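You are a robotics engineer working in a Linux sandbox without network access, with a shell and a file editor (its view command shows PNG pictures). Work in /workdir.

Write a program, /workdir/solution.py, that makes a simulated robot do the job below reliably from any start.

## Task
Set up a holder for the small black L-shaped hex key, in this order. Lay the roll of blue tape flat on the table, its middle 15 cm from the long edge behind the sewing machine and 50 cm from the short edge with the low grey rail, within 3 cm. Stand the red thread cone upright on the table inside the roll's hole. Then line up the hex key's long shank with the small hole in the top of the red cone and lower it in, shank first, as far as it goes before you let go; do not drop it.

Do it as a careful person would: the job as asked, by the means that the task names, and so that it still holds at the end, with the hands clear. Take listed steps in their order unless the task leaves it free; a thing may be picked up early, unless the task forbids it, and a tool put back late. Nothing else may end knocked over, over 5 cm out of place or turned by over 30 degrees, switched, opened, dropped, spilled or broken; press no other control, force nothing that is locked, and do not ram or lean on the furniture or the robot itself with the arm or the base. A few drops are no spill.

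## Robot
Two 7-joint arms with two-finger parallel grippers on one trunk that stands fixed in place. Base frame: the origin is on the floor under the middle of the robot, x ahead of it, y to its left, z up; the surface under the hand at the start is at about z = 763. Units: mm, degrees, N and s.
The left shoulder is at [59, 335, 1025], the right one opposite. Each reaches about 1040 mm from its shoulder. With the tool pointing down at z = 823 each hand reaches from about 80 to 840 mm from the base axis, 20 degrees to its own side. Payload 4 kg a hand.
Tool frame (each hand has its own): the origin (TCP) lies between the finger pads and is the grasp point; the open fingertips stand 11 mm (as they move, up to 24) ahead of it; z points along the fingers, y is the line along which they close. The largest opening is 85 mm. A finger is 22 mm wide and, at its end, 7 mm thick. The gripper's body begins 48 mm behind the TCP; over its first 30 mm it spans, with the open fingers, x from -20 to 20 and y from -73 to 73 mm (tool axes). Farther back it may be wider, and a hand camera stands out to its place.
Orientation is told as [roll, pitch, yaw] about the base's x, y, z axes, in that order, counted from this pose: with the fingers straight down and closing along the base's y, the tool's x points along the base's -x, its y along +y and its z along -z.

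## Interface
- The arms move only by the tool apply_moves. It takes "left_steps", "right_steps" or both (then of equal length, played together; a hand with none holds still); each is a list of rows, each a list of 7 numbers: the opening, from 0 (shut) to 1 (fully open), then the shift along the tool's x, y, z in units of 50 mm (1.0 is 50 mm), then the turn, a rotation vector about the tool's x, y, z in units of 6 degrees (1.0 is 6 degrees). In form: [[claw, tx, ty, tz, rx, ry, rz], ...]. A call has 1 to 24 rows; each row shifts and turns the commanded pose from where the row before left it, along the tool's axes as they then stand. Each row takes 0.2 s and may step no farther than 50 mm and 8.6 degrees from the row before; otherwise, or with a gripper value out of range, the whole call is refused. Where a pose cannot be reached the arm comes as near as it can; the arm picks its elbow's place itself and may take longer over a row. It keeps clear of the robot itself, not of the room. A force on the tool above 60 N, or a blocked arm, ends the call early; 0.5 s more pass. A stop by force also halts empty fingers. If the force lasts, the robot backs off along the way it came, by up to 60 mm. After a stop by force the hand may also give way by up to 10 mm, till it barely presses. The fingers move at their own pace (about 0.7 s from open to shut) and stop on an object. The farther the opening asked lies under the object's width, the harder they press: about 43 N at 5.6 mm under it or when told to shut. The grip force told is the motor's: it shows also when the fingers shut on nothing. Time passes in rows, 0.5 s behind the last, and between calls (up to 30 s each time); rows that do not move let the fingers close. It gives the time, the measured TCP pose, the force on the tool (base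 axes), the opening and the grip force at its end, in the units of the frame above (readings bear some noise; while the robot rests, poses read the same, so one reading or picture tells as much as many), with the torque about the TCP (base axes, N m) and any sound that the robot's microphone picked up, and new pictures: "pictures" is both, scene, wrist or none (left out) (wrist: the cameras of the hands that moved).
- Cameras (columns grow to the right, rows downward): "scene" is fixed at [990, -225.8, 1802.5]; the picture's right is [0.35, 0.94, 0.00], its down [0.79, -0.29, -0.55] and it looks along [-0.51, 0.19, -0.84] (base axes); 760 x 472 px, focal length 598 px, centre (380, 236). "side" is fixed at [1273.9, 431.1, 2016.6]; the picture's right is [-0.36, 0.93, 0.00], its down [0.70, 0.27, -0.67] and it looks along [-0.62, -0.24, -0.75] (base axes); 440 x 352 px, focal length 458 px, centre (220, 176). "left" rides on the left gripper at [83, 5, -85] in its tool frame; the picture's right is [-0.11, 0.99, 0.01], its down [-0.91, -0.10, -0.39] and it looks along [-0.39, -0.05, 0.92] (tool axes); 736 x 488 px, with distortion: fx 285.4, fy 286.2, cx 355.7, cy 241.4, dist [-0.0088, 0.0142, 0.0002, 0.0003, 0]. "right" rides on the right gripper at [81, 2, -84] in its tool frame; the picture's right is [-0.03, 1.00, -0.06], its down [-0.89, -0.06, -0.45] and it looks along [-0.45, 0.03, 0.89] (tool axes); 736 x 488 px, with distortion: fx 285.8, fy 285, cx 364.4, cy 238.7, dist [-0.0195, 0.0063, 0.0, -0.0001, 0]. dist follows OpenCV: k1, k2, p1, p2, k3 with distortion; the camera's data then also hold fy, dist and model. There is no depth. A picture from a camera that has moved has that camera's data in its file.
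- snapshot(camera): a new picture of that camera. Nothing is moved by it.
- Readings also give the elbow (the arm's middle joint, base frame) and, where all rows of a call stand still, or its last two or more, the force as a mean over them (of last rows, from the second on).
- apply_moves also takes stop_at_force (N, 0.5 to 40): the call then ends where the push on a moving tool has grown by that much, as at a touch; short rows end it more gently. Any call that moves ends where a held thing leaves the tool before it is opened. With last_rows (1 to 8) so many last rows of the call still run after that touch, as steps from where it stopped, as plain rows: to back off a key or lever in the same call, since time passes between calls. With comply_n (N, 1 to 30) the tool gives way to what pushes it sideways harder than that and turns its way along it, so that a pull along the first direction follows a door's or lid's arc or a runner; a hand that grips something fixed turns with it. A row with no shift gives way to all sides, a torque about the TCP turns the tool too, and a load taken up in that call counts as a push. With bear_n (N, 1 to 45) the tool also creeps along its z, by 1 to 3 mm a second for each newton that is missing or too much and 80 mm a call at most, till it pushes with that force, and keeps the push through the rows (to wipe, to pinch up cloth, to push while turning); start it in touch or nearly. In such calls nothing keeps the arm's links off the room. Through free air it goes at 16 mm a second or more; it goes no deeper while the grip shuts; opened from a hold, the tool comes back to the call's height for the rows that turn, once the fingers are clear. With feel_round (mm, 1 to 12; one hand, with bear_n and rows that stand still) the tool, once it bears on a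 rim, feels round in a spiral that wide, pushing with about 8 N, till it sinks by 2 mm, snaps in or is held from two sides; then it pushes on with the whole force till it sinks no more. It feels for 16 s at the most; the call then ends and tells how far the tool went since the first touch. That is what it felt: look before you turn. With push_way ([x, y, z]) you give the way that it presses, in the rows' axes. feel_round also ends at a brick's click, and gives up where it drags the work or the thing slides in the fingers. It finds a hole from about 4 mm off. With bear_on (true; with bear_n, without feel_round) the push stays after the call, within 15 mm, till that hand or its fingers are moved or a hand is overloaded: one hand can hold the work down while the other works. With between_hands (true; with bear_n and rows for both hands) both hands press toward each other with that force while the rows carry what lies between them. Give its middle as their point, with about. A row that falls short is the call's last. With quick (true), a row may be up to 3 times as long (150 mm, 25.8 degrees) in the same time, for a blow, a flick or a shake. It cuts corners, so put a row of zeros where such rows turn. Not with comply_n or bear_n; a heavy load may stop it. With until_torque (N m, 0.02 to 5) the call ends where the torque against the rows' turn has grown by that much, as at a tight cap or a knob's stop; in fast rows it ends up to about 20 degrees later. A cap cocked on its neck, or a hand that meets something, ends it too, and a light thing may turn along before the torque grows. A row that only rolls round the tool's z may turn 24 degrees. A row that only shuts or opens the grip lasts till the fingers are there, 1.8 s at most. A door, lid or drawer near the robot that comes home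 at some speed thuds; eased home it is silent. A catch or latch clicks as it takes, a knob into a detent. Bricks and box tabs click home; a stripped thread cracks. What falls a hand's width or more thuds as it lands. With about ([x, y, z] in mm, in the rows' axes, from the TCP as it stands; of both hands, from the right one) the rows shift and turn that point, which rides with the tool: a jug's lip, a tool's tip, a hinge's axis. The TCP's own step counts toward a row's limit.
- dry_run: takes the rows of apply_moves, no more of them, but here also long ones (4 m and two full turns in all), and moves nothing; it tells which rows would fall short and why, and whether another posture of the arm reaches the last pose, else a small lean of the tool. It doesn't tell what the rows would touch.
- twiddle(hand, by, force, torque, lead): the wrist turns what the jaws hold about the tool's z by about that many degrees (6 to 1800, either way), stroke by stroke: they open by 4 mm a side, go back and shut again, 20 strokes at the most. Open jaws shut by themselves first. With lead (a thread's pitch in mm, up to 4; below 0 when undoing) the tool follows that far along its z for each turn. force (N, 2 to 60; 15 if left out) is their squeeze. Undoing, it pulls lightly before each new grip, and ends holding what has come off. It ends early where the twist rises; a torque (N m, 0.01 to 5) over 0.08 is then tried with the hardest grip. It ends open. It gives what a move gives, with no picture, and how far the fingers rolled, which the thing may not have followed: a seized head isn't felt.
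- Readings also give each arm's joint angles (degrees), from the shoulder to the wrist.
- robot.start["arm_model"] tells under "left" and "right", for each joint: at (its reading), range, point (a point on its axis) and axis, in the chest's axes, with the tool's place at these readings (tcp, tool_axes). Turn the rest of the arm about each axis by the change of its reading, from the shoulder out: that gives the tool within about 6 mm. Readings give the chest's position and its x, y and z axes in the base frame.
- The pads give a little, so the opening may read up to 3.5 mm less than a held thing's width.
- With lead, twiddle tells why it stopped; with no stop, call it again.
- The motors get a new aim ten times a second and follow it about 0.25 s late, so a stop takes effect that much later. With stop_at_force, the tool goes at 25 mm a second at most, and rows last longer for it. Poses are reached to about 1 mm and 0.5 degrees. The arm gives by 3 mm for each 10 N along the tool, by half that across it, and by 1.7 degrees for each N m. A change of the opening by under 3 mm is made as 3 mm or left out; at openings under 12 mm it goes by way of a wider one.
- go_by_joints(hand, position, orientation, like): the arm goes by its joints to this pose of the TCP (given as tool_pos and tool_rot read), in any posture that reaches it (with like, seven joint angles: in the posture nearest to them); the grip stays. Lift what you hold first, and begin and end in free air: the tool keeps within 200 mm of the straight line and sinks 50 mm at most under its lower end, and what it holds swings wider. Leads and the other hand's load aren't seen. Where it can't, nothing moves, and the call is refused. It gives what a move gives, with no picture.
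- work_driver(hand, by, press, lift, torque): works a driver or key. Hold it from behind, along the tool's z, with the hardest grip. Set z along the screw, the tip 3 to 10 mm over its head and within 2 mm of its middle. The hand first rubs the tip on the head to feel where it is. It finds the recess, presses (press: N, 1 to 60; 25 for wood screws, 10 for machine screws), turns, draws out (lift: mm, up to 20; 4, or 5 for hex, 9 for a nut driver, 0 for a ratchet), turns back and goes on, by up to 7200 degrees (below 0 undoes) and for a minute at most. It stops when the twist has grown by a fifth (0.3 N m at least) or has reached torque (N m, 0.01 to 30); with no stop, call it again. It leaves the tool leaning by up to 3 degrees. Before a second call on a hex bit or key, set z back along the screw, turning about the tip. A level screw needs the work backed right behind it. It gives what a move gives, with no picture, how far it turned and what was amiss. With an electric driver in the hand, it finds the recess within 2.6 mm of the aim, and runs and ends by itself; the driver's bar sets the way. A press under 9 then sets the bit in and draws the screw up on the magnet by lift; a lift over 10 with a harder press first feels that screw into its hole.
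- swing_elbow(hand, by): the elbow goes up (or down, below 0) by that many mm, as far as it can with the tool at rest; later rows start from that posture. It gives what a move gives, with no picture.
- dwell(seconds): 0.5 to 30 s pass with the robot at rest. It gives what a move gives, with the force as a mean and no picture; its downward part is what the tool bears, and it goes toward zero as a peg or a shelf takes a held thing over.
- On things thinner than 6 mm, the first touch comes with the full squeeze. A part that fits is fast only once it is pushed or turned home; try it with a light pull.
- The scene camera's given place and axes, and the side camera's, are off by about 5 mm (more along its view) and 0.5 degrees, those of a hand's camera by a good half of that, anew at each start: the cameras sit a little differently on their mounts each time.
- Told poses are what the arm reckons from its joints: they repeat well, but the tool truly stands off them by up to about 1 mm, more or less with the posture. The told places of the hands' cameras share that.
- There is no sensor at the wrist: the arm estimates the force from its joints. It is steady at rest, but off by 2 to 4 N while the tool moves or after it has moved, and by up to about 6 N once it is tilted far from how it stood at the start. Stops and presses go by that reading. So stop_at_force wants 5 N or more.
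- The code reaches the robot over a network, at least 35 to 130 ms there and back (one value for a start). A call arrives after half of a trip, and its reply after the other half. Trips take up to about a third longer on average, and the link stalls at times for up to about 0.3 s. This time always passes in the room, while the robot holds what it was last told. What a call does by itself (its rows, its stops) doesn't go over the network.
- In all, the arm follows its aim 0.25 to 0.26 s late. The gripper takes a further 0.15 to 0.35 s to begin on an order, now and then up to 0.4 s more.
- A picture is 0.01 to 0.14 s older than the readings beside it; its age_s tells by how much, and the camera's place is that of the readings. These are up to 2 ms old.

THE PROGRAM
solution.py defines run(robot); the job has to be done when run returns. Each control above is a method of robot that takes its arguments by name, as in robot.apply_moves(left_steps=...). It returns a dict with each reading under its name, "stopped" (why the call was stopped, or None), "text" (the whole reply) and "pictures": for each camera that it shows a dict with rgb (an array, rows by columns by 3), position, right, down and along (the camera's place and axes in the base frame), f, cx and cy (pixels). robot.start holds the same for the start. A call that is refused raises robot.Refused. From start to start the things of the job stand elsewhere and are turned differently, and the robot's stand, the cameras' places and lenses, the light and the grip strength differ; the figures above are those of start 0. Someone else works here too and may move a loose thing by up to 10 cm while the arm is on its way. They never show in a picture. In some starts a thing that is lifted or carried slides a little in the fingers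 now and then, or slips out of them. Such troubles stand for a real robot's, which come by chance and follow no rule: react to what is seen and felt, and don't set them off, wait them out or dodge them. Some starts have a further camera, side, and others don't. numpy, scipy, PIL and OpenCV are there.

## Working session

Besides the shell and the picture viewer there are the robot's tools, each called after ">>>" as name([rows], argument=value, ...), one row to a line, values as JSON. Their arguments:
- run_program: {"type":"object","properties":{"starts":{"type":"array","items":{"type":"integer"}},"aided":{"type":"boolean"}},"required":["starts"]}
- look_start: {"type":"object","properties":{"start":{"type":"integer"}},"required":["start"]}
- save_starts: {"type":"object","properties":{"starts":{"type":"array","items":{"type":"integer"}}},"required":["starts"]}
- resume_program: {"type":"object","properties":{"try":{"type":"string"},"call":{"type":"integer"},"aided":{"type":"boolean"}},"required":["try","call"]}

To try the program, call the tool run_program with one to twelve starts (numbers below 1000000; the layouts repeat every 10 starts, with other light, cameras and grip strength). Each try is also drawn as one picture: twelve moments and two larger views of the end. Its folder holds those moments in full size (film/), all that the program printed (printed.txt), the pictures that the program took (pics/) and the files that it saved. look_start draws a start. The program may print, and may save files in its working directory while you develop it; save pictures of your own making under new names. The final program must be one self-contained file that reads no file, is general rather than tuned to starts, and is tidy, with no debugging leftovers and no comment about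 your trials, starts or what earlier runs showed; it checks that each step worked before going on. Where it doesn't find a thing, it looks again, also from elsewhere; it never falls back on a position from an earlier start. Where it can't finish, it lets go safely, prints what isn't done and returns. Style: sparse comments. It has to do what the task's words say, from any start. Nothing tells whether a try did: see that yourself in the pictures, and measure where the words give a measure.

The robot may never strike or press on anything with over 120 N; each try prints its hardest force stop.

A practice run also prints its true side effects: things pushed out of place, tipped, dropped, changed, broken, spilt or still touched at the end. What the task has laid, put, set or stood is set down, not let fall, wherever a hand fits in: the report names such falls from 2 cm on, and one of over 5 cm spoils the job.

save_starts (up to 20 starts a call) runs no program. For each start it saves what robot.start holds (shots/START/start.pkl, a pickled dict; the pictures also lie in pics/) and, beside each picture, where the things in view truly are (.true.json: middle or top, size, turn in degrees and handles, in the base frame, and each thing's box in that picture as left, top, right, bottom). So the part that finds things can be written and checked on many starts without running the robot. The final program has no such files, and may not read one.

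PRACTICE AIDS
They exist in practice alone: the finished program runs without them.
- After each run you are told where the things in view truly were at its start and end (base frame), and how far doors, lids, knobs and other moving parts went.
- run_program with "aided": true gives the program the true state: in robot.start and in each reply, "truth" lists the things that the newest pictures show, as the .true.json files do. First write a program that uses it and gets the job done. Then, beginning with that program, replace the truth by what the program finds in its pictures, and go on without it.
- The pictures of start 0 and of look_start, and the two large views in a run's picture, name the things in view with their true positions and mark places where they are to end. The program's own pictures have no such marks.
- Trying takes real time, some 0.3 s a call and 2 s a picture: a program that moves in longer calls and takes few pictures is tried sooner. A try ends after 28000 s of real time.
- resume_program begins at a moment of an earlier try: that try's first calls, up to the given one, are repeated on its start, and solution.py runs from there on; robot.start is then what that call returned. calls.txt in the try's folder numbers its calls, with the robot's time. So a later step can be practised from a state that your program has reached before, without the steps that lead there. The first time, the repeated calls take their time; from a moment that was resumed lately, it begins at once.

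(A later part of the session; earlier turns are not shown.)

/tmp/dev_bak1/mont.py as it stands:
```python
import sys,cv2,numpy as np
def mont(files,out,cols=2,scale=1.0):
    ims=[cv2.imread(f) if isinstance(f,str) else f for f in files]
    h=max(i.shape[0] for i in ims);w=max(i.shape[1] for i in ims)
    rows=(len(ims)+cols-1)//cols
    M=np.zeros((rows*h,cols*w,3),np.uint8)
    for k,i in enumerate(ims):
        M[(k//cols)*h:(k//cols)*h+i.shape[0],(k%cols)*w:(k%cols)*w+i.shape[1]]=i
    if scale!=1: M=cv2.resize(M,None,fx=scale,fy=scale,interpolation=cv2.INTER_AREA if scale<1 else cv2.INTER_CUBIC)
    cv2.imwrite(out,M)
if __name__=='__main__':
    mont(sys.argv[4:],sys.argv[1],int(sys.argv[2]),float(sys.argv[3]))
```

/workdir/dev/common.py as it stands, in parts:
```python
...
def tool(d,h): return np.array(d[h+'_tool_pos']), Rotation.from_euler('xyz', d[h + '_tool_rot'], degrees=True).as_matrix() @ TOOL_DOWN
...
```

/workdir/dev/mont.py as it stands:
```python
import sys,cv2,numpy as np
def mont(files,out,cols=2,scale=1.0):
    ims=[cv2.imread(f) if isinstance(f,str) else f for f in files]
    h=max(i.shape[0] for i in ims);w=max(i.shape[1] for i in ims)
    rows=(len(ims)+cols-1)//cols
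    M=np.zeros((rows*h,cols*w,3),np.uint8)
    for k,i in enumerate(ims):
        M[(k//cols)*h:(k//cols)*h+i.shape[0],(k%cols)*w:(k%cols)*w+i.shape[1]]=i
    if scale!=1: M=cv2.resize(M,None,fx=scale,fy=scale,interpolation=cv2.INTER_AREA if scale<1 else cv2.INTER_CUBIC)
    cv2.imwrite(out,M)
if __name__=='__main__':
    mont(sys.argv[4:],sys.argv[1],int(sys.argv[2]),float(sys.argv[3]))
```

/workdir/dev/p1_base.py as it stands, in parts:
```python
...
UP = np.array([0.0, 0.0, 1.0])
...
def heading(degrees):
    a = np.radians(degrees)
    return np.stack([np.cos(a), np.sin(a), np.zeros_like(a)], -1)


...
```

```bash
cd /workdir && OMP_NUM_THREADS=1 python dev/t_strokes.py '028*' | cut -c1-200; cat dev/t_strokes.py
```

```text
start16 36 r len 2 tw 55 rows 14 over 0.7 side -1.3 z -0.0 rot [ 0.1 -0.  -0.4] tilt 0.1>0.1 [-1.2, 0.3, 8.4] 
start16 50 r len 166 tw 0 rows 24 over -2.9 side -1.7 z -0.4 rot [ 0.4 -0.4 -0.6] tilt 0.1>0.6 [7.6, -0.5, 9.3] 
start16 51 r len 13 tw 0 rows 5 over 0.2 side -0.1 z 0.2 rot [-0.1  0.   0.5] tilt 0.6>0.5 [5.9, -0.6, 9.3] 
start16 67 l len 0 tw -114 rows 23 over -2.0 side 0.6 z -0.4 rot [-0.3 -0.1  0.5] tilt 0.1>0.3 [-0.4, 0.8, 10.1] 
start16 81 l len 0 tw -114 rows 23 over -0.1 side -2.9 z -0.4 rot [-0.3 -0.1  0.8] tilt 0.1>0.3 [-3.2, -1.1, 9.6] 
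start16 95 l len 63 tw -0 rows 14 over -6.0 side 2.1 z -0.5 rot [-0.5 -0.4  0.5] tilt 0.2>0.6 [7.4, 0.0, 8.2] 
start21 27 r len 4 tw 75 rows 17 over -0.9 side 2.9 z -0.0 rot [ 0.1 -0.1 -0.2] tilt 0.0>0.1 [-0.1, 2.4, 8.4] 
start21 41 r len 51 tw 3 rows 12 over -3.4 side 0.9 z -0.2 rot [ 0.1 -0.2 -0.1] tilt 0.2>0.2 [-1.2, 6.2, 7.0] 
start21 55 r len 0 tw -92 rows 20 over -1.4 side 1.1 z -0.0 rot [-0.1 -0.4  0.4] tilt 0.0>0.4 [-0.5, 1.9, 9.8] 
start21 69 r len 0 tw -92 rows 20 over -0.5 side -1.6 z -0.3 rot [-0.1 -0.3  0.3] tilt 0.1>0.3 [2.0, 1.0, 9.8] 
start21 83 r len 64 tw -0 rows 14 over -1.7 side -1.5 z -0.1 rot [-0.1 -0.1  0.1] tilt 0.1>0.2 [3.8, -4.4, 9.1] 
start24 36 r len 59 tw 0 rows 13 over -6.3 side 1.3 z -0.2 rot [-0.2 -0.7  0.4] tilt 10.2>10.4 [6.0, 4.5, 10.3] 
start24 50 r len 1 tw -73 rows 17 over -0.9 side 0.6 z -0.1 rot [ 0.1 -0.3  0.3] tilt 0.1>0.3 [0.6, -2.7, 9.6] 
start24 66 l len 171 tw 1 rows 24 over -14.7 side 2.2 z -2.9 rot [-1.  -0.9  0.3] tilt 19.9>21.1 [8.3, -0.4, 13.0] 
start24 67 l len 13 tw 0 rows 5 over 2.4 side -0.8 z -2.7 rot [-0.   0.4 -0.1] tilt 21.1>20.7 [8.7, -0.8, 13.5] 
start24 84 l len 61 tw 9 rows 13 over -7.0 side 1.3 z 0.1 rot [-0.4 -0.7 -0.1] tilt 0.3>0.8 [6.0, 1.9, 10.2] 
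start24 161 l len 12 tw 0 rows 5 over -7.1 side 1.2 z -0.0 rot [-0.4 -0.6 -0.3] tilt 0.1>0.7 [5.8, 0.5, 8.4] 
start24 178 l len 13 tw 1 rows 5 over -5.8 side 0.5 z -0.0 rot [-0.3 -0.3 -0.1] tilt 0.2>0.4 [5.1, 1.7, 6.6] 
start28 36 r len 1 tw 101 rows 21 over 1.0 side 1.0 z -0.0 rot [-0.1 -0.1 -0.6] tilt 0.1>0.1 [-0.2, 0.9, 11.0] 
start28 50 r len 52 tw 6 rows 12 over -2.1 side -0.6 z -0.0 rot [-0.1 -0.  -0.3] tilt 0.3>0.1 [3.2, -7.6, 10.7] 
start28 64 r len 1 tw 91 rows 20 over 0.6 side -0.7 z -0.3 rot [ 0.3 -0.1 -0. ] tilt 0.4>0.3 [-1.3, 0.2, 8.7] 
start28 78 r len 85 tw -0 rows 17 over -1.4 side -1.3 z -0.2 rot [ 0.1 -0.4 -0.2] tilt 0.1>0.4 [4.4, -1.7, 7.7] 
exec(open('dev/common.py').read())
def cmd(p,rows):
    for r in rows: p=(p[0]+p[1]@np.array(r[1:4])*50,p[1]@spin(np.array(r[4:])*6))
    return p
for name in sys.argv[1:]:
  for path in sorted(glob.glob('runs/'+name)):
    log=pickle.load(open(path+'/log.pkl','rb')); st=log[0][2]
    for i,(n,kw,o) in enumerate(log):
        if isinstance(o,str) or n=='snapshot': continue
        if 'bear_n' in kw:
            h='left' if 'left_steps' in kw else 'right'; a=tool(st,h); b=tool(o,h); c=cmd(a,kw[h+'_steps']); d=c[0]-a[0]
            tw=Rotation.from_matrix(c[1]@a[1].T).as_rotvec(degrees=True)[2]
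            print(path[-7:],i,h[0],'len %.0f tw %.0f rows %d'%(norm(level(d)),tw,len(kw[h+'_steps'])),'over %.1f side %.1f z %.1f'%((b[0]-c[0])@unit(level(d)),(b[0]-c[0])@np.cross(UP,unit(level(d))),(b[0]-c[0])[2]),'rot',Rotation.from_matrix(b[1]@c[1].T).as_rotvec(degrees=True).round(1),'tilt %.1f>%.1f'%(angle(a[1][:,2],-UP),angle(b[1][:,2],-UP)),o[h+'_ft_force'],(o['stopped'] or '')[20:70])
        st=o
```

```bash
cd /workdir && cat dev/p3_things.py
```

```text
# ---------------------------------------------------------------- the things

def silhouette(view, points, count=60):
    """Indices of the points that lie on their convex outline in the view, and its normals there."""
    pixels = view.project(points)
    hull = cv2.convexHull(pixels.astype(np.float32))[:, 0].astype(float)
    sides = np.roll(hull, -1, 0) - hull
    ends = np.cumsum(norm(sides))
    at = (np.arange(count) + 0.5) * ends[-1] / count
    k = np.searchsorted(ends, at)
    along = unit(sides[k])
    normals = along[:, ::-1] * [1, -1]
    apart = pixels - (hull[k] + sides[k] - along * (ends[k] - at)[:, None])[:, None]
    merit = (apart * normals[:, None]).sum(-1) - 0.05 * abs((apart * along[:, None]).sum(-1))
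    return merit.argmax(1), normals


def circles(radii, heights, count):
    ring = heading(np.arange(count) * 360.0 / count)
    return np.concatenate([ring * r + UP * z for r, z in zip(radii, heights)])


@dataclass(eq=False)
class Thing:
    origin: np.ndarray
    axes: np.ndarray
    size: np.ndarray

    SLIP, PLAY = (5.0, 1.5, 5.0), (2.0, 8.0, 2.0)  # in the fingers, along and about the tool's axes

    @cached_property
    def points(self):
        return self.origin + self.shape() @ self.axes.T

    @property
    def axis(self):
        return self.axes[:, 2]

    def carried(self, start, end):
        """The thing after the hand that holds it has gone from one pose to another."""
        turn = end[1] @ start[1].T
        return replace(self, origin=end[0] + turn @ (self.origin - start[0]), axes=turn @ self.axes)

    def pose_like(self, other, pose):
        """The pose that is to this thing what the given pose is to the other."""
        turn = self.axes @ other.axes.T
        return self.origin + turn @ (pose[0] - other.origin), turn @ pose[1]

    @property
    def foot(self):
        return self.origin

    def set_at(self, spot, turn=0.0):
        """The thing righted, turned about the vertical and with its foot at the spot."""
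        return self.carried((self.foot, np.eye(3)), (spot, spin(UP * turn) @ swing_onto(self.axis, UP)))

    def in_hand(self, views, pose):
        """Fitted to the views from several turns in the fingers of the hand that holds it."""
        best = None
        for share in (0.0, 1.5, -1.5, 3.0, -3.0):
            turn = spin(share * max(self.PLAY) * pose[1][:, np.argmax(self.PLAY)])
            found = self.carried(pose, (pose[0], turn @ pose[1])).refined(
                views, self.SLIP, self.PLAY, reaches=(12, 8, 5, 3, 2), about=backed(pose, -15))
            if best is None or sum(found[1]) > sum(best[1]) + 0.03:
                best = found
            if min(best[1]) > 0.6:
                break
        return best

    def refined(self, views, shift, tilt=0.01, size=0.01, reaches=(6, 3, 2), about=None):
        """Fitted to the views, with the given freedom along and around the axes of the pose about."""
        pivot, frame = about or (self.origin, np.eye(3))

        def varied(x):
            turn = spin(frame @ x[3:6])
            return replace(self, origin=pivot + frame @ x[:3] + turn @ (self.origin - pivot),
                           axes=turn @ self.axes, size=self.size + x[6:])

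        spread = np.concatenate([np.ones(3) * shift, np.ones(3) * tilt, np.ones(len(self.size)) * size])
        x, shares = fit(lambda x: varied(x).points, lambda x, view: varied(x).outlines(view), views, spread, reaches)
        return varied(x), shares

    def inner_edge(self, view, image, least, count):
        """The outline of a hole in the top: the last points of the shape."""
        index = np.arange(len(self.points))[-count:]
        rim = self.points[index]
        inward = unit(rim.mean(0) - rim)
        return Outline(index, picture_normals(view, rim, np.cross(self.axis, inward), inward), image, least)


class Roll(Thing):
    """The origin is the middle of its underside, the size its outer radius."""
    NAME, WIDTH, OPENING, LIFT = "roll", 18.0, 45.0, 18.0
    CORE, HOLE, HEIGHT = 0.728, 0.675, 0.445  # as shares of the radius

    @property
    def radius(self):
        return self.size[0]

    @property
    def top(self):
        return self.origin + self.axis * self.HEIGHT * self.radius

    def shape(self):
        side = circles([1, 1, 1], np.linspace(0, self.HEIGHT, 3), 90)
        return np.concatenate([side, circles([self.CORE], [self.HEIGHT], 60)]) * self.radius

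    def outlines(self, view):
        return [Outline(*silhouette(view, self.points[:-60]), view.blueness, 0.1, weight=0.5),
                self.inner_edge(view, view.blueness, 0.1, 60)]

    def surrounds(self, thing):
        return norm(level(thing.origin - self.origin)) < 0.3 * self.radius

    def hides(self, view, points):
        rays, depths = view.place - points, self.top[2] - points[:, 2]
        passed = points + rays * np.linspace(0, depths / rays[:, 2], 6)[..., None]
        radii = norm(level(passed - self.origin)) / self.radius
        return (depths > 0) & ((radii > self.HOLE - 0.03) & (radii < 1.03)).any(0)

    def grasps(self):
        """Costs and poses for taking it by its wall."""
        found = []
        for way, side, lean in product(spokes(UP, 18), (1, -1), (0, 15, 25, -15)):
            frame = downward(way, lean)
            tips = self.origin + side * (1 + self.HOLE) / 2 * self.radius * frame[:, 1]
            found.append((abs(lean), backed((tips + UP * (9 + 0.18 * abs(lean)), frame), tip_reach(self.OPENING))))
        return found


@dataclass(eq=False)
class Cone(Thing):
    """The origin is the middle of its foot, the size its height."""
    roll: Roll = None

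    NAME, WIDTH, OPENING, LIFT = "red cone", 46.0, 72.0, 38.0
    HEIGHT = 118.0

    @property
    def top(self):
        return self.origin + self.axis * self.size[0]

    @property
    def upright(self):
        return angle(self.axis, UP) < 14

    def shape(self):
        heights = np.concatenate([[8.0], np.linspace(11, 106, 14), [108.0]])
        thread = circles(np.interp(heights, [8, 11, 106, 108], [31.5, 33.0, 21.5, 20.0]), heights, 60)
        return np.concatenate([thread, circles([9.0], [self.HEIGHT], 24)]) * self.size[0] / self.HEIGHT

    def outlines(self, view):
        index, normals = silhouette(view, self.points[:-24])
        shown = ~self.roll.hides(view, self.points[index]) if self.roll else slice(None)
        found = [Outline(index[shown], normals[shown], view.redness, 0.08)]
        if angle(view.place - self.top, self.axis) < 60 and view.pixels_per_mm(self.top) > 0.9:
            found.append(self.inner_edge(view, np.log(view.rgb.min(2) + 0.15), 0.15, 24))
        return found

    def grasps(self):
        if angle(self.axis, UP) < 45:
            tilt = swing_onto(UP, self.axis)
            return [(abs(lean), (self.top - 13 * self.axis, tilt @ downward(way, lean)))
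                    for way, lean in product(spokes(UP, 18), (0, 15, 30, 45, -15))]
        footward, place = unit(level(-self.axis)), self.origin + 80 * self.axis + 7 * UP
        return [(45 - lean, (place, downward(side * footward, side * lean)))
                for side, lean in product((1, -1), (45, 30, 15, 0))]


class Key(Thing):
    """The origin is its corner, the size how far the shank reaches along x and the short arm along y (either way)."""
    NAME, WIDTH, OPENING, LIFT = "hex key", 3.0, 20.0, 28.0
    LENGTHS = (93.5, 34.5)
    SLIP, PLAY = (1.5, 0.7, 1.5), (10.0, 2.0, 1.0)
    REACH = 57.0  # from the middle of the shank to the end of the short arm
    SPAN = 55.0  # the opening with which it is pushed and turned on the table
    TURNING_ROOM = 38.0  # how far from the edge it has to lie for that
    FOOTING = 17.0  # how much of the short arm stays on the table when the rest juts over the edge
    BITE = 10.0  # how far the fingertips then reach past it

    @property
    def shank(self):
        return self.axes[:, 0]

    @property
    def arm(self):
        return self.axes[:, 1] * np.sign(self.size[1])

    @property
    def tip(self):
        return self.origin + self.shank * self.size[0]

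    @property
    def foot(self):
        return self.origin + self.shank * 45 - UP * self.WIDTH / 2

    def hung_at(self, corner, way):
        """The key with its shank straight down and its short arm pointing that way."""
        return replace(self, origin=corner, axes=axes(np.cross(way, UP) * np.sign(self.size[1]), -UP))

    def stroke_pose(self, spot, turn, side, lean, gap=10.0):
        """A pose with the fingertips on the table, that far from touching the shank.

        They stand behind it to push it to the spot or, without a spot, to either side of it to turn it.
        """
        if spot is None:
            tips, frame = self.foot, downward(side * spin(UP * np.sign(turn) * (65 - 2.5 * gap)) @ self.shank, 0)
        else:
            way = self.arm * np.sign(self.arm @ (spot - self.foot))
            frame = downward(side * way, -side * lean)
            tips = self.foot - (self.WIDTH / 2 + gap) * way - side * FINGER_WIDTH / 2 * frame[:, 0]
        return backed((tips, frame), tip_reach(self.SPAN))

    def after(self, spot, turn):
        return self.set_at(self.foot if spot is None else level(spot) + UP * self.foot[2], turn)

    def arm_grasps(self, clear):
        """By the end of the short arm, with the fingers that far clear of the corner."""
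        tips = self.origin + (clear + FINGER_WIDTH / 2) * self.arm - UP * self.BITE
        return [(cost, backed((tips, downward(side * self.arm, 0)), tip_reach(self.OPENING)))
                for cost, side in ((0, -1), (40, 1))]

    def shape(self):
        shank, arm = np.diag([*self.size, 0])[:2]
        return np.concatenate([np.outer(np.linspace(0.08, 0.94, 24), shank),
                               np.outer(np.linspace(0.2, 0.88, 10), arm), [shank, arm]])

    def outlines(self, view):
        lines = view.dark_lines(self.WIDTH * view.pixels_per_mm(self.points.mean(0)))
        ways = np.array([self.shank] * 24 + [self.arm] * 10 + [self.shank, self.arm])
        along = unit(view.project(self.points + ways) - view.project(self.points))
        return [Outline(np.arange(34), along[:34, ::-1] * [1, -1], lines, 0.1, find_ridges),
                Outline(np.arange(34, 36), along[34:], lines, 0.08, weight=2.0)]


@dataclass(eq=False)
class Table:
    """corner: where the back edge meets the rail's edge; along runs down the back edge, inward away from it."""
    corner: np.ndarray
    inward: np.ndarray
    edge: float = 0.0  # how far inward of that line the back edge was last seen from close by

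    @property
    def along(self):
        return np.cross(UP, self.inward)

    @property
    def z(self):
        return self.corner[2]

    def point(self, along, inward, height=0.0):
        return self.corner + np.stack(np.broadcast_arrays(along, inward, height), -1) @ [self.along, self.inward, UP]

    def local(self, points):
        return (points - self.corner) @ np.column_stack([self.along, self.inward, UP])

    def under(self, point):
        return level(point) + UP * self.z

    def on_strip(self, points, margin=0.0):
        place = self.local(points)[..., :2]
        return np.all((place >= margin) & (place <= np.array(STRIP) - margin), -1)


def floor_plan(z, step):
    x, y = np.meshgrid(np.arange(0, 1400, step), np.arange(-1000, 1000, step))
    return np.stack([x, y, np.full(x.shape, z)], -1)


def locate_roll(views, z, z_spread, table=None):
    """Looks for a blue ring with a hole that is not blue."""
    step = 4.0
    grid = floor_plan(z + 24, step)
    radius = np.hypot(*np.mgrid[-24:25, -24:25]) * step
    ring, hole, around = (radius > 42) & (radius < 53), radius < 30, (radius > 82) & (radius < 94)
    pattern = (ring / ring.sum() - hole / hole.sum() - 0.5 * around / around.sum()).astype(np.float32)
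    votes = sum(np.maximum(cv2.filter2D(v.seen_at(np.float32(v.blueness > 0.14), grid), -1, pattern) - 0.2, 0)
                for v in views)
    if table:
        votes = votes * table.on_strip(grid)
    if votes.max() < 0.3:
        return None
    roll = Roll(grid.reshape(-1, 3)[votes.argmax()] - UP * 24, np.eye(3), np.array([56.0]))
    roll, shares = roll.refined(views, (15, 15, z_spread), size=5, reaches=(14, 10, 6, 4))
    return roll if max(shares) > 0.4 else None


def locate_table(views, roll):
    """Finds the back edge, which the roll lies near, and the short edge at its rail end."""
    if not roll:
        return None
    step, inside = 3.0, roll.origin
    grid = floor_plan(inside[2], step)
    places, normals, weights = [], [], []
    for view in views:
        low = view.rgb.min(2)
        light = cv2.GaussianBlur(view.seen_at(np.minimum(low, 1.0), grid), (0, 0), 1.0)
        slope = np.stack([cv2.Sobel(light, cv2.CV_32F, 1, 0), cv2.Sobel(light, cv2.CV_32F, 0, 1)], -1)
        edge = cv2.Canny(*(np.int16(s * 500) for s in np.moveaxis(slope, 2, 0)), 120, 180, L2gradient=True) > 0
        place, normal = grid[edge], np.pad(unit(slope[edge]), ((0, 0), (0, 1)))
        keep = view.covers(view.project(place - 12 * normal))
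        keep &= view.seen_at(low, place - 12 * normal) < 0.72 * view.seen_at(low, place + 12 * normal)
        for depth in (12, 30, 60):
            keep &= view.seen_at(view.bare, place + depth * normal) > 0.5
        place, normal = place[keep], normal[keep]
        from_outside = ((view.place - place) * normal).sum(1) < 0
        sharpness = norm(view.project(place + normal) - view.project(place))
        places.append(place)
        normals.append(normal)
        weights.append(np.where(from_outside, 0.3, 1.0) * sharpness * np.sqrt(view.weight))
    places, normals, weights = map(np.concatenate, (places, normals, weights))

    def best_line(way, usable, farthest):
        depth = (inside - places) @ way
        facing = usable & (normals @ way > 0.95)
        votes = np.histogram(depth[facing], np.arange(0, farthest, 3.0), weights=weights[facing] ** 0.3)[0]
        votes = np.convolve(votes, [0.3, 0.6, 0.9, 1, 0.9, 0.6, 0.3], "same")
        return votes.max(), facing & (abs(depth - 3.0 * votes.argmax() - 1.5) < 12)

    inward = max(heading(np.arange(-100, 100, 0.5)), key=lambda way: best_line(way, True, STRIP[1])[0])
    _, back = best_line(inward, True, STRIP[1])
    if back.sum() * step < 400:
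        return None
    middle = np.average(places[back], 0, weights[back])
    along = np.cross(UP, inward)
    lean = np.polyfit((places[back] - middle) @ along, (places[back] - middle) @ inward, 1, w=weights[back])[0]
    inward = unit(inward - lean * along)
    along, depth = np.cross(UP, inward), (places - middle) @ inward
    _, side = best_line(along, (depth > 10) & (depth < 260), STRIP[0])
    if side.sum() * step < 100:
        return None
    return Table(middle + along * np.average((places[side] - middle) @ along, weights=weights[side] ** 2), inward)


def locate_edge(view, table, near):
    """How far inward of the table's line the back edge shows beside a point; None if it does not show."""
    points = table.point(table.local(near)[0] + np.linspace(-70, 70, 40), 0)
    outline = Outline(np.arange(len(points)), picture_normals(view, points, table.along, -table.inward),
                      np.clip(view.rgb.min(2), 0.15, 0.8), 0.1)
    x, shares = fit(lambda x: points + np.outer(x[0] + x[1] * np.linspace(-1, 1, len(points)), table.inward),
                    lambda x, _: [outline], [view], [5, 1], (10, 5, 3))
    return x[0] if shares[0] > 0.3 and table.local(view.place)[1] > 0 else None


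def red_overlap(cone, views):
    """How well the cone's thread covers what is red around it, summed over the views."""
    total = 0.0
    for view in views:
        pixels = view.project(cone.points[:-24:4])
        if view.covers(pixels).mean() < 0.5:
            continue
        margin = 15 * view.pixels_per_mm(cone.origin)
        low = np.maximum(pixels.min(0) - margin, 0).astype(int)
        high = np.minimum(pixels.max(0) + margin, view.size).astype(int)
        red = view.redness[low[1]:high[1], low[0]:high[0]] > 0.17
        model = cv2.fillConvexPoly(np.zeros(red.shape, np.uint8), cv2.convexHull(np.int32(pixels - low + 0.5)), 1) > 0
        total += ((red & model).sum() / max((red | model).sum(), 1)) ** 2
    return total


def locate_cone(views, table, roll):
    """Tries the cone, standing and lying, at each red patch over the table."""
    guesses = []
    for view in views:
        red = cv2.morphologyEx(np.uint8(view.redness > 0.2), cv2.MORPH_OPEN, np.ones((3, 3), np.uint8))
        _, _, stats, middles = cv2.connectedComponentsWithStats(red)
        for area, pixel in zip(stats[1:, cv2.CC_STAT_AREA], middles[1:]):
            standing, lying = view.on_plane(pixel, table.z + 52), view.on_plane(pixel, table.z + 29)
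            if table.on_strip(standing, -20) and 900 < area / view.pixels_per_mm(standing) ** 2 < 16000:
                guesses.append((standing, UP))
                guesses += [(lying, unit(way - 0.12 * UP)) for way in heading(np.arange(0, 360, 20.0))]
    cones = [Cone(middle - 52 * axis, axes(axis, spokes(axis, 1)[0]), np.array([Cone.HEIGHT]), roll)
             for middle, axis in guesses]
    if not cones:
        return None
    cone = max(cones, key=lambda c: red_overlap(c, views))
    cone, _ = cone.refined(views, (15, 15, 8), 12, reaches=(16, 12, 8, 5, 4))
    if cone.upright and cone.origin[2] < table.z + 15:
        cone = replace(cone, origin=table.under(cone.origin + 52 * cone.axis), axes=np.eye(3))
    cone, shares = cone.refined(views, (5, 5, 0.5), reaches=(5, 3))
    return cone if max(shares) > 0.45 else None


def key_in_view(view, table, area):
    """The best dark stroke of the shank's length in an area of the table, as a key, and its contrast."""
    step = 1.5
    grid = table.point(*np.meshgrid(*(np.arange(low, high, step) for low, high in area.T)), Key.WIDTH / 2)
    seen = view.covers(view.project(grid), 6) & (table.local(grid)[..., 1] > table.edge + 2)
    if not seen.any():
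        return None, 0.0
    width = Key.WIDTH * view.pixels_per_mm(grid[seen][norm(grid[seen] - view.place).argmin()])
    on_table = seen & (view.seen_at(cv2.erode(closed(view.bare, width), np.ones((3, 3), np.uint8)), grid) > 0.5)
    plan = np.minimum(view.seen_at(view.dark_lines(width), grid), 0.45) * on_table
    plan = cv2.GaussianBlur(cv2.dilate(plan, np.ones((3, 3), np.uint8)), (0, 0), 0.7) - cv2.blur(plan, (15, 15))
    middles = np.argwhere(plan > 0.08)[:, ::-1]
    if not len(middles):
        return None, 0.0
    middles = middles[::len(middles) // 2500 + 1]

    def mean_along(image, starts, ways, first, last):
        cells = np.int32(starts[..., None, :] + ways[..., None, :] * np.linspace(first, last, 6)[:, None] / step + 0.5)
        return image[np.clip(cells[..., 1], 0, len(image) - 1), np.clip(cells[..., 0], 0, image.shape[1] - 1)].mean(-1)

    ways = heading(np.arange(0, 180, 2.5))[:, :2]
    parts = np.array([mean_along(plan, middles[:, None], ways, *span)
                      for span in ((-41, -16), (-12, 12), (16, 41), (-74, -54), (54, 74))])
    scores = 0.5 * (parts[:3].mean(0) + parts[:3].min(0)) - np.maximum(parts[3:].max(0), 0)
    best = np.unravel_index(scores.argmax(), scores.shape)
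    middle, way, contrast = middles[best[0]], ways[best[1]], scores[best]
    guessed = np.where(on_table, plan, 0.4 * contrast)
    corner, shank, arm = max(((middle - end * way * half / step, end * way, side * way[::-1] * [1, -1])
                              for end, side, half in product((1, -1), (1, -1), np.arange(39, 56, step))),
                             key=lambda o: mean_along(guessed, o[0], o[2], 8, 30))
    contrast += 0.5 * mean_along(guessed, corner, arm, 8, 30)
    shank, arm = (way @ [table.along, table.inward] for way in (shank, arm))
    size = np.multiply(Key.LENGTHS, [1, np.cross(shank, arm)[2]])
    return Key(table.point(*(area[0] + corner * step), Key.WIDTH / 2), axes(UP, shank), size), contrast


def locate_key(views, table, near=None):
    area = np.array([(20.0, -40.0), STRIP])
    if near is not None:
        area = np.clip(table.local(near)[:2] + [[-220], [220]], *area)
    found = [(*key_in_view(view, table, area), view) for view in views]
    found = sorted((f for f in found if f[1] > 0.1), key=lambda f: -f[1])
    for key, _, view in found:
        if sum(contrast for other, contrast, _ in found if norm(other.foot - key.foot) < 35) > 0.3:
            key, shares = key.refined([view], (5, 5, 0.01), (0.01, 0.01, 4), 2, reaches=(8, 6, 4))
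            if shares[0] > 0.55:
                return key
    return None


def key_on_rim(views, cone):
    """Whether all views show the key's short arm standing out over the top of the cone."""
    ways = spokes(UP, 72)[:, None, None]
    points = (cone.top + UP * Key.WIDTH / 2 + ways * np.linspace(8, 28, 9)[:, None]
              + np.cross(UP, ways) * np.arange(-6, 7, 2.0)[:, None, None])
    contrasts = []
    for view in views:
        lines = cv2.dilate(view.dark_lines(Key.WIDTH * view.pixels_per_mm(cone.top)), np.ones((3, 3), np.uint8))
        contrasts.append(np.percentile(view.seen_at(lines, points), 25, axis=-1))
    return np.min(contrasts, 0).max() > 0.2


def locate_clutter(views, table, things):
    """Points that fill whatever else stands on the table, as far as no view sees past them."""
    grid = table.point(*np.mgrid[20:STRIP[0]:5, 20:STRIP[1]:5, 2:Cone.HEIGHT + 5:10])
    shown, free = np.zeros((2, *grid.shape[:3]), bool)
    for view in views:
        bare = 1 - closed(1 - closed(view.bare, 0), 9)  # pale spots on a thing are not the table
        strange = np.uint8(bare < 0.5)
        fingers = slice(int(view.centre[1]), None)
        strange[fingers] &= ((view.bright > 0.4) | (np.ptp(view.rgb, axis=2) > 0.13))[fingers]
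        for thing in things:
            outline = cv2.convexHull(np.int32(view.project(thing.points)))
            cv2.polylines(cv2.fillConvexPoly(strange, outline, 0), [outline], True, 0, 13)
        shown |= view.seen_at(np.float32(strange), grid) > 0.5
        free |= view.seen_at(bare, grid) > 0.5
    ground = cv2.morphologyEx(np.uint8(shown & ~free)[..., 0].copy(), cv2.MORPH_OPEN, np.ones((5, 5), np.uint8))
    filled = binary_dilation(ground > 0)[..., None] & binary_dilation(np.logical_and.accumulate(~free, 2))
    return grid[filled]
```

```bash
cd /workdir && sed -n 183,202p runs/028_start24/dev.txt | cut -c1-200; sed -n 255,290p runs/028_start24/dev.txt | cut -c1-200; cat dev/common.py
```

```text
== survey
   #134 apply left t 262.2 [360.3 -84.  988.2] F [-0.5, 0.9, -2.7] w 72.9 0.1 q [ 49.  30.  -9.  77.   5.  72. -38.]  
   #135 go_by left t 267.5 [ 344.6  224.5 1111. ] F [-1.3, 2.4, 0.1] w 72.9 0.0 q [-10. -13.   2. 115. -33.  72.  53.] dq 3 
   #136 apply left t 269.1 [ 344.7  224.8 1111.2] F [-1.3, 2.2, 0.0] w 85.3 0.1 q [-10. -13.   2. 115. -33.  72.  53.]  
 locate 2 roll at [363.3 -83.8 769.2] size [53.] tilt 0.0  ERR [ 2.3 -0.8 -0.8] true tilt 0 size 105.0
 locate 2 red cone at [363.2 -84.3 816.9] size [118.] tilt 0.0  ERR [ 2.2 -1.3 -0.1] true tilt 0 size 68.0
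 locate 2 hex key at [ 208.5 -253.   759.5] size [ 94.3 -34.4] tilt 90.0  ERR [ 2.5  1.  -0.5] true tilt 0 size 95.0
== insert_key
   #139 go_by left t 277.2 [ 192.4 -205.8  987.6] F [0.7, 2.8, -0.6] w 85.3 0.0 q [ 76.  36.   0.  67.  -0.  77. -73.] dq 0 
   #140 apply left t 279.1 [ 192.2 -205.9  893.8] F [-0.4, 1.7, -0.7] w 20.4 0.1 q [ 76.  40.   0.  76.   0.  63. -73.]  
 locate 1 hex key at [ 206.5 -255.2  759.5] size [ 93.6 -32.3] tilt 90.0  ERR [ 0.5 -1.2 -0.5] true tilt 0 size 95.0
 edge 1.2 ERR 1.3 key U 365 footing 19.0 askew 0.5
   #142 apply left t 280.5 [ 191.9 -208.4  823.7] F [-1.5, 2.5, -1.1] w 20.4 0.1 q [ 76.  46.   0.  80.  -0.  54. -72.]  
 edge -0.4 ERR -0.3 key U 365 footing 20.8 askew 0.4
   #144 apply left t 281.4 [ 191.9 -208.5  820.6] F [-1.4, 1.7, -0.4] w 20.4 0.0 q [ 76.  46.   0.  81.  -0.  54. -73.]  
   #145 apply left t 284.1 [ 192.3 -207.9  782.4] F [-0.8, 2.4, -0.2] w 20.4 0.1 q [ 76.  49.   0.  83.  -0.  48. -73.]  stopped in row 10 (left hand): the force on the tool changed by as much as was 
   #146 apply left t 285.1 [ 192.3 -208.2  782.4] F [-1.5, 2.5, -0.2] w 20.4 0.1 q [ 76.  49.   0.  82.  -0.  48. -73.]  stopped in row 2 (left hand): the force on the tool changed by as much as was a
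 feel short 9.2
!! SETBACK the fingers did not get round the hex key
== recover
== survey
   #181 apply left t 350.8 [ 232.9 -253.2  987.7] F [-0.5, 2.7, -0.5] w 61.1 0.1 q [ 74.  45.   1.  50.  -1.  85. -70.]  
   #182 go_by left t 357.8 [ 344.9  224.7 1111.5] F [-0.7, 2.9, -1.9] w 61.1 0.2 q [-10. -13.   2. 115. -34.  72.  53.] dq 2 
   #183 apply left t 359.4 [ 344.9  224.6 1111.5] F [-0.7, 2.9, -1.9] w 85.3 0.0 q [-10. -13.   2. 115. -34.  72.  53.]  
 locate 2 roll at [363.1 -84.  769.3] size [52.9] tilt 0.0  ERR [ 2.1 -1.  -0.7] true tilt 0 size 105.0
 locate 2 red cone at [363.  -84.4 817. ] size [118.] tilt 0.0  ERR [ 2.  -1.4 -0. ] true tilt 0 size 68.0
 locate 2 hex key at [ 206.9 -253.1  759.5] size [ 94.2 -34.5] tilt 90.0  ERR [ 2.9  0.9 -0.5] true tilt 0 size 95.0
== insert_key
   #186 go_by left t 364.9 [ 190.7 -206.2  987.6] F [-0.6, 2.2, 0.2] w 85.3 0.1 q [ 75.  36.  -3.  67.   2.  77. 106.] dq 3 
   #187 apply left t 366.8 [ 190.9 -205.5  893.7] F [-1.3, 3.1, -1.5] w 19.9 0.0 q [ 75.  40.  -2.  77.   2.  63. 106.]  
 locate 1 hex key at [ 203.2 -254.3  759.5] size [ 93.6 -34. ] tilt 90.0  ERR [-0.8 -0.3 -0.5] true tilt 0 size 95.0
 edge 0.2 ERR 0.3 key U 366 footing 17.1 askew 1.0
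   #189 apply left t 368.3 [ 190.4 -207.6  823. ] F [-1.1, 2.4, -1.4] w 19.9 0.1 q [ 74.  46.  -3.  81.   3.  54. 106.]  
 edge 0.2 ERR 0.3 key U 366 footing 16.5 askew 1.0
   #191 apply left t 369.3 [ 190.6 -207.5  821.7] F [-1.0, 2.4, -0.8] w 19.9 0.1 q [ 74.  46.  -3.  81.   3.  53. 106.]  
   #192 apply left t 371.9 [ 190.8 -206.9  773.3] F [-1.9, 0.6, -1.2] w 19.9 0.0 q [ 75.  50.  -2.  83.   2.  47. 106.]  
 feel short 0.0
 edge 0.2 ERR 0.3 key U 366 footing 16.2 askew 1.0
 close_in True hex key at [ 202.2 -254.5  759.5] size [ 93.  -34.3] tilt 90.0  ERR [-1.8 -0.5 -0.5] true tilt 0 size 95.0
== pick_up
   #194 apply left t 373.8 [ 190.9 -207.   773.7] F [-2.0, 0.7, -1.1] w 3.1 42.4 q [ 75.  50.  -2.  83.   2.  47. 106.]  
   #195 apply left t 375.2 [ 190.4 -207.3  801.9] F [-0.4, 1.1, -2.5] w 3.1 42.3 q [ 75.  48.  -3.  82.   2.  51. 106.]  
 hold hex key at [ 202.5 -255.   787.6] size [ 93.  -34.3] tilt 90.0  ERR [-1.5 -2.  -0.4] true tilt 0 size 95.0 shares ['0.42'] moved [-0.5  0.   0.1] [-0.   0.1 -0.4]
   #197 apply left t 380.9 [459.6 -87.  801.8] F [-0.7, 0.9, -0.5] w 3.1 42.1 q [ 59.  51.  25.  77. -24.  57.  35.]  
   #198 apply left t 383.1 [463.7  37.4 801.1] F [-1.8, 1.4, -2.0] w 3.1 42.4 q [ 57.  45.  34.  95. -31.  49.  18.]  
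   #199 go_by right t 385.6 [ 397.5 -207.3 1030.9] F [1.1, -3.3, -0.9] w 84.8 0.1 q [-22.  16.  -0. 118. -53.  77.  76.] dq 0 
 cone_in red cone at [362.2 -83.7 817. ] size [118.1] tilt 0.1  ERR [ 1.2 -0.7 -0. ] true tilt 0 size 68.0
   #201 apply left t 390.9 [395.7 -86.2 995.4] F [-4.2, 5.4, -1.7] w 3.1 42.6 q [ 11.  55.  -9.  96. -76.  89.  60.]  
== lower_key
 hold hex key at [376.5 -91.9 948.7] size [ 93.  -34.3] tilt 0.5  ERR [ 2.5 -0.9 -0.3] true tilt 90 size 95.0 shares ['0.50', '0.50'] moved [0.7 0.3 0.1] [ 0.6  0.1 -0.6]
 cone_in red cone at [362.4 -84.6 817.3] size [118.7] tilt 0.2  ERR [ 1.4 -1.6  0.3] true tilt 0 size 68.0
   #204 apply left t 392.9 [396.9 -85.9 982.5] F [-4.8, 3.3, -1.1] w 3.1 42.1 q [ 11.  57.  -8.  95. -77.  90.  62.]  
 feel short 0.0
 hold hex key at [377.3 -92.  935.8] size [ 93.  -34.3] tilt 1.0  ERR [ 3.3 -1.  -1.2] true tilt 91 size 95.0 shares ['0.56', '0.58'] moved [0.4 0.1 0.6] [ 0.5  0.3 -0.5]
   #207 apply left t 396.4 [396.8 -86.2 943.8] F [-4.8, 4.8, -2.1] w 3.1 42.5 q [ 11.  62.  -8.  94. -76.  89.  66.]  
 feel short 0.0
import pickle,time,glob,json,sys
sys.path.insert(0,'dev')
from mont import mont
for f in sorted(glob.glob('dev/p[0-9]_*.py')): exec(compile(open(f).read(),f,'exec'))
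np.set_printoptions(precision=2,suppress=True,linewidth=160)
def tool(d,h): return np.array(d[h+'_tool_pos']), Rotation.from_euler('xyz', d[h + '_tool_rot'], degrees=True).as_matrix() @ TOOL_DOWN
def start(s): return pickle.load(open(f'shots/{s}/start.pkl','rb'))
def mounts(d): return {h:calibrate(View(d["pictures"][h]),tool(d,h))[0] for h in ('left','right')}
def truth(s):
    T={}
    for f in glob.glob(f'shots/{s}/pics/*.true.json'):
        for o in json.load(open(f))['things']: T[o['name']]=o
    return T
def true_things(T):
    leaf=T["table's back leaf"]; U=heading(leaf['yaw']);V=np.cross(U,UP); goal=leaf['top']-110*U+11*V
    tb=Table(goal-500*U-150*V,V)
    k=T['hex key'];kx=heading(k['yaw']);ky=np.cross(UP,kx);kc=k['centre']+kx*46-ky*16.5
    return tb,{Roll:Roll(tb.under(T['masking tape']['centre']),np.eye(3),np.array([T['masking tape']['size'][0]/2])),
      Cone:Cone(tb.under(T['red thread cone']['centre']),np.eye(3),np.array([118.])),
      Key:Key(tb.under(kc)+1.5*UP,axes(UP,-kx),np.array(Key.LENGTHS)*[1,-1])}
class Run:
        s.path=path if path.startswith('runs') else glob.glob('runs/'+path)[0]
        s.log=pickle.load(open(s.path+'/log.pkl','rb'))
        s.M={h:calibrate(View(s.pic(0,h)),tool(s.log[0][2],h))[0] for h in ('left','right')}
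        s.snaps=[(i,e[1]['camera']) for i,e in enumerate(s.log) if e[0]=='snapshot']
    def pic(s,i,c=None):
        c=c or s.log[i][1]['camera']
        if i==0: f=f'{s.path}/pics/000_{c}.png'
        else:
            fs=sorted((f for f in glob.glob(s.path+'/pics/*.png') if '/000_' not in f),key=lambda f:int(f.split('/')[-1].split('_')[0]))
            f=fs[[k for k,_ in s.snaps].index(i)]; assert c in f
        return dict(s.log[i][2]['pictures'][c],rgb=cv2.imread(f)[...,::-1].copy())
    def view(s,i): return View(s.pic(i),s.M[s.log[i][1]['camera']])
    def state(s,i):
        while s.log[i][0]=='snapshot' or isinstance(s.log[i][2],str): i-=1
        return s.log[i][2]
    def pose(s,i,h=None): return tool(s.state(i),h or s.log[i][1]['camera'])
    def truth(s,i):
        T={}
        for e in s.log[:i+1]:
            if not isinstance(e[2],str):
                for x in e[2].get('truth') or []: T[x['name']]=x
        return T
def overlay(pic,view,things,scale=3,box=None):
    px=np.concatenate([view.project(t.points) for t in things])
    lo,hi=box or (np.maximum(px.min(0)-30,0).astype(int),np.minimum(px.max(0)+30,view.size).astype(int))
    im=cv2.resize(np.ascontiguousarray(pic[lo[1]:hi[1],lo[0]:hi[0],::-1]),None,fx=scale,fy=scale,interpolation=cv2.INTER_CUBIC)
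    for t,col in zip(things,[(0,255,0),(0,255,255),(255,255,0),(255,0,255)]):
        for o in t.outlines(view):
            for q in view.project(t.points[o.index]): cv2.circle(im,tuple(np.int32((q-lo+0.5)*scale)),1,col,-1)
    return im
def gray(a,lo,hi): return np.repeat(np.uint8(np.clip((a-lo)/(hi-lo),0,1)*255)[...,None],3,2)
```

```bash
cd /workdir && cat > /tmp/a.py <<'E'
exec(open('dev/common.py').read())
for path in sorted(glob.glob('runs/02[2-8]*_start*')):
    try: log=pickle.load(open(path+'/log.pkl','rb'))
    except Exception as e: continue
    T={}
    for i,(n,kw,o) in enumerate(log):
        if isinstance(o,str): continue
        for x in o.get('truth') or []: T[x['name']]=x
        if n=='apply_moves' and 'stop_at_force' in kw and "table's back leaf" in T:
            h='left' if 'left_steps' in kw else 'right'
            p,R=tool(o,h); leaf=T["table's back leaf"]; V=np.cross(heading(leaf['yaw']),UP)
            v=(p-leaf['top'])@V+139
            if v<5 and abs(o[h+'_grip_width']-20)<3:
                print(path[5:],i,h,'tcp V %.1f'%v,'cam side %.0f'%(R[:,0]@V),'tipz %.1f'%(p[2]-23.9-leaf['top'][2]),'stopped' if o['stopped'] else '', leaf['size'], leaf['top'], leaf['yaw'])
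E
OMP_NUM_THREADS=1 python /tmp/a.py
```

```text
026_start20 115 right tcp V -23.0 cam side 1 tipz -8.8  [1180.0, 270.0] [391.0, 80.0, 763.0] 95.0
026_start21 195 left tcp V -17.4 cam side 1 tipz -8.0  [1180.0, 270.0] [739.0, 37.0, 752.0] 45.0
026_start22 127 right tcp V -16.7 cam side 1 tipz -10.0  [1180.0, 270.0] [362.0, 120.0, 757.0] 89.0
026_start26 161 left tcp V -24.7 cam side 1 tipz -8.4  [1180.0, 270.0] [360.0, 65.0, 755.0] 88.0
026_start28 198 right tcp V -19.0 cam side 1 tipz -8.9  [1180.0, 270.0] [388.0, 94.0, 752.0] 88.0
028_start16 155 left tcp V -16.9 cam side 1 tipz -10.0  [1180.0, 270.0] [360.0, 65.0, 755.0] 88.0
028_start21 145 left tcp V -16.0 cam side 1 tipz -7.5  [1180.0, 270.0] [739.0, 37.0, 752.0] 45.0
028_start24 145 left tcp V -13.1 cam side 1 tipz 0.5 stopped [1180.0, 270.0] [357.0, 28.0, 758.0] 87.0
028_start24 146 left tcp V -13.1 cam side 1 tipz 0.5 stopped [1180.0, 270.0] [357.0, 28.0, 758.0] 87.0
028_start24 192 left tcp V -14.7 cam side -1 tipz -8.6  [1180.0, 270.0] [357.0, 28.0, 758.0] 87.0
028_start28 140 right tcp V -17.5 cam side 1 tipz -9.6  [1180.0, 270.0] [388.0, 94.0, 752.0] 88.0
```

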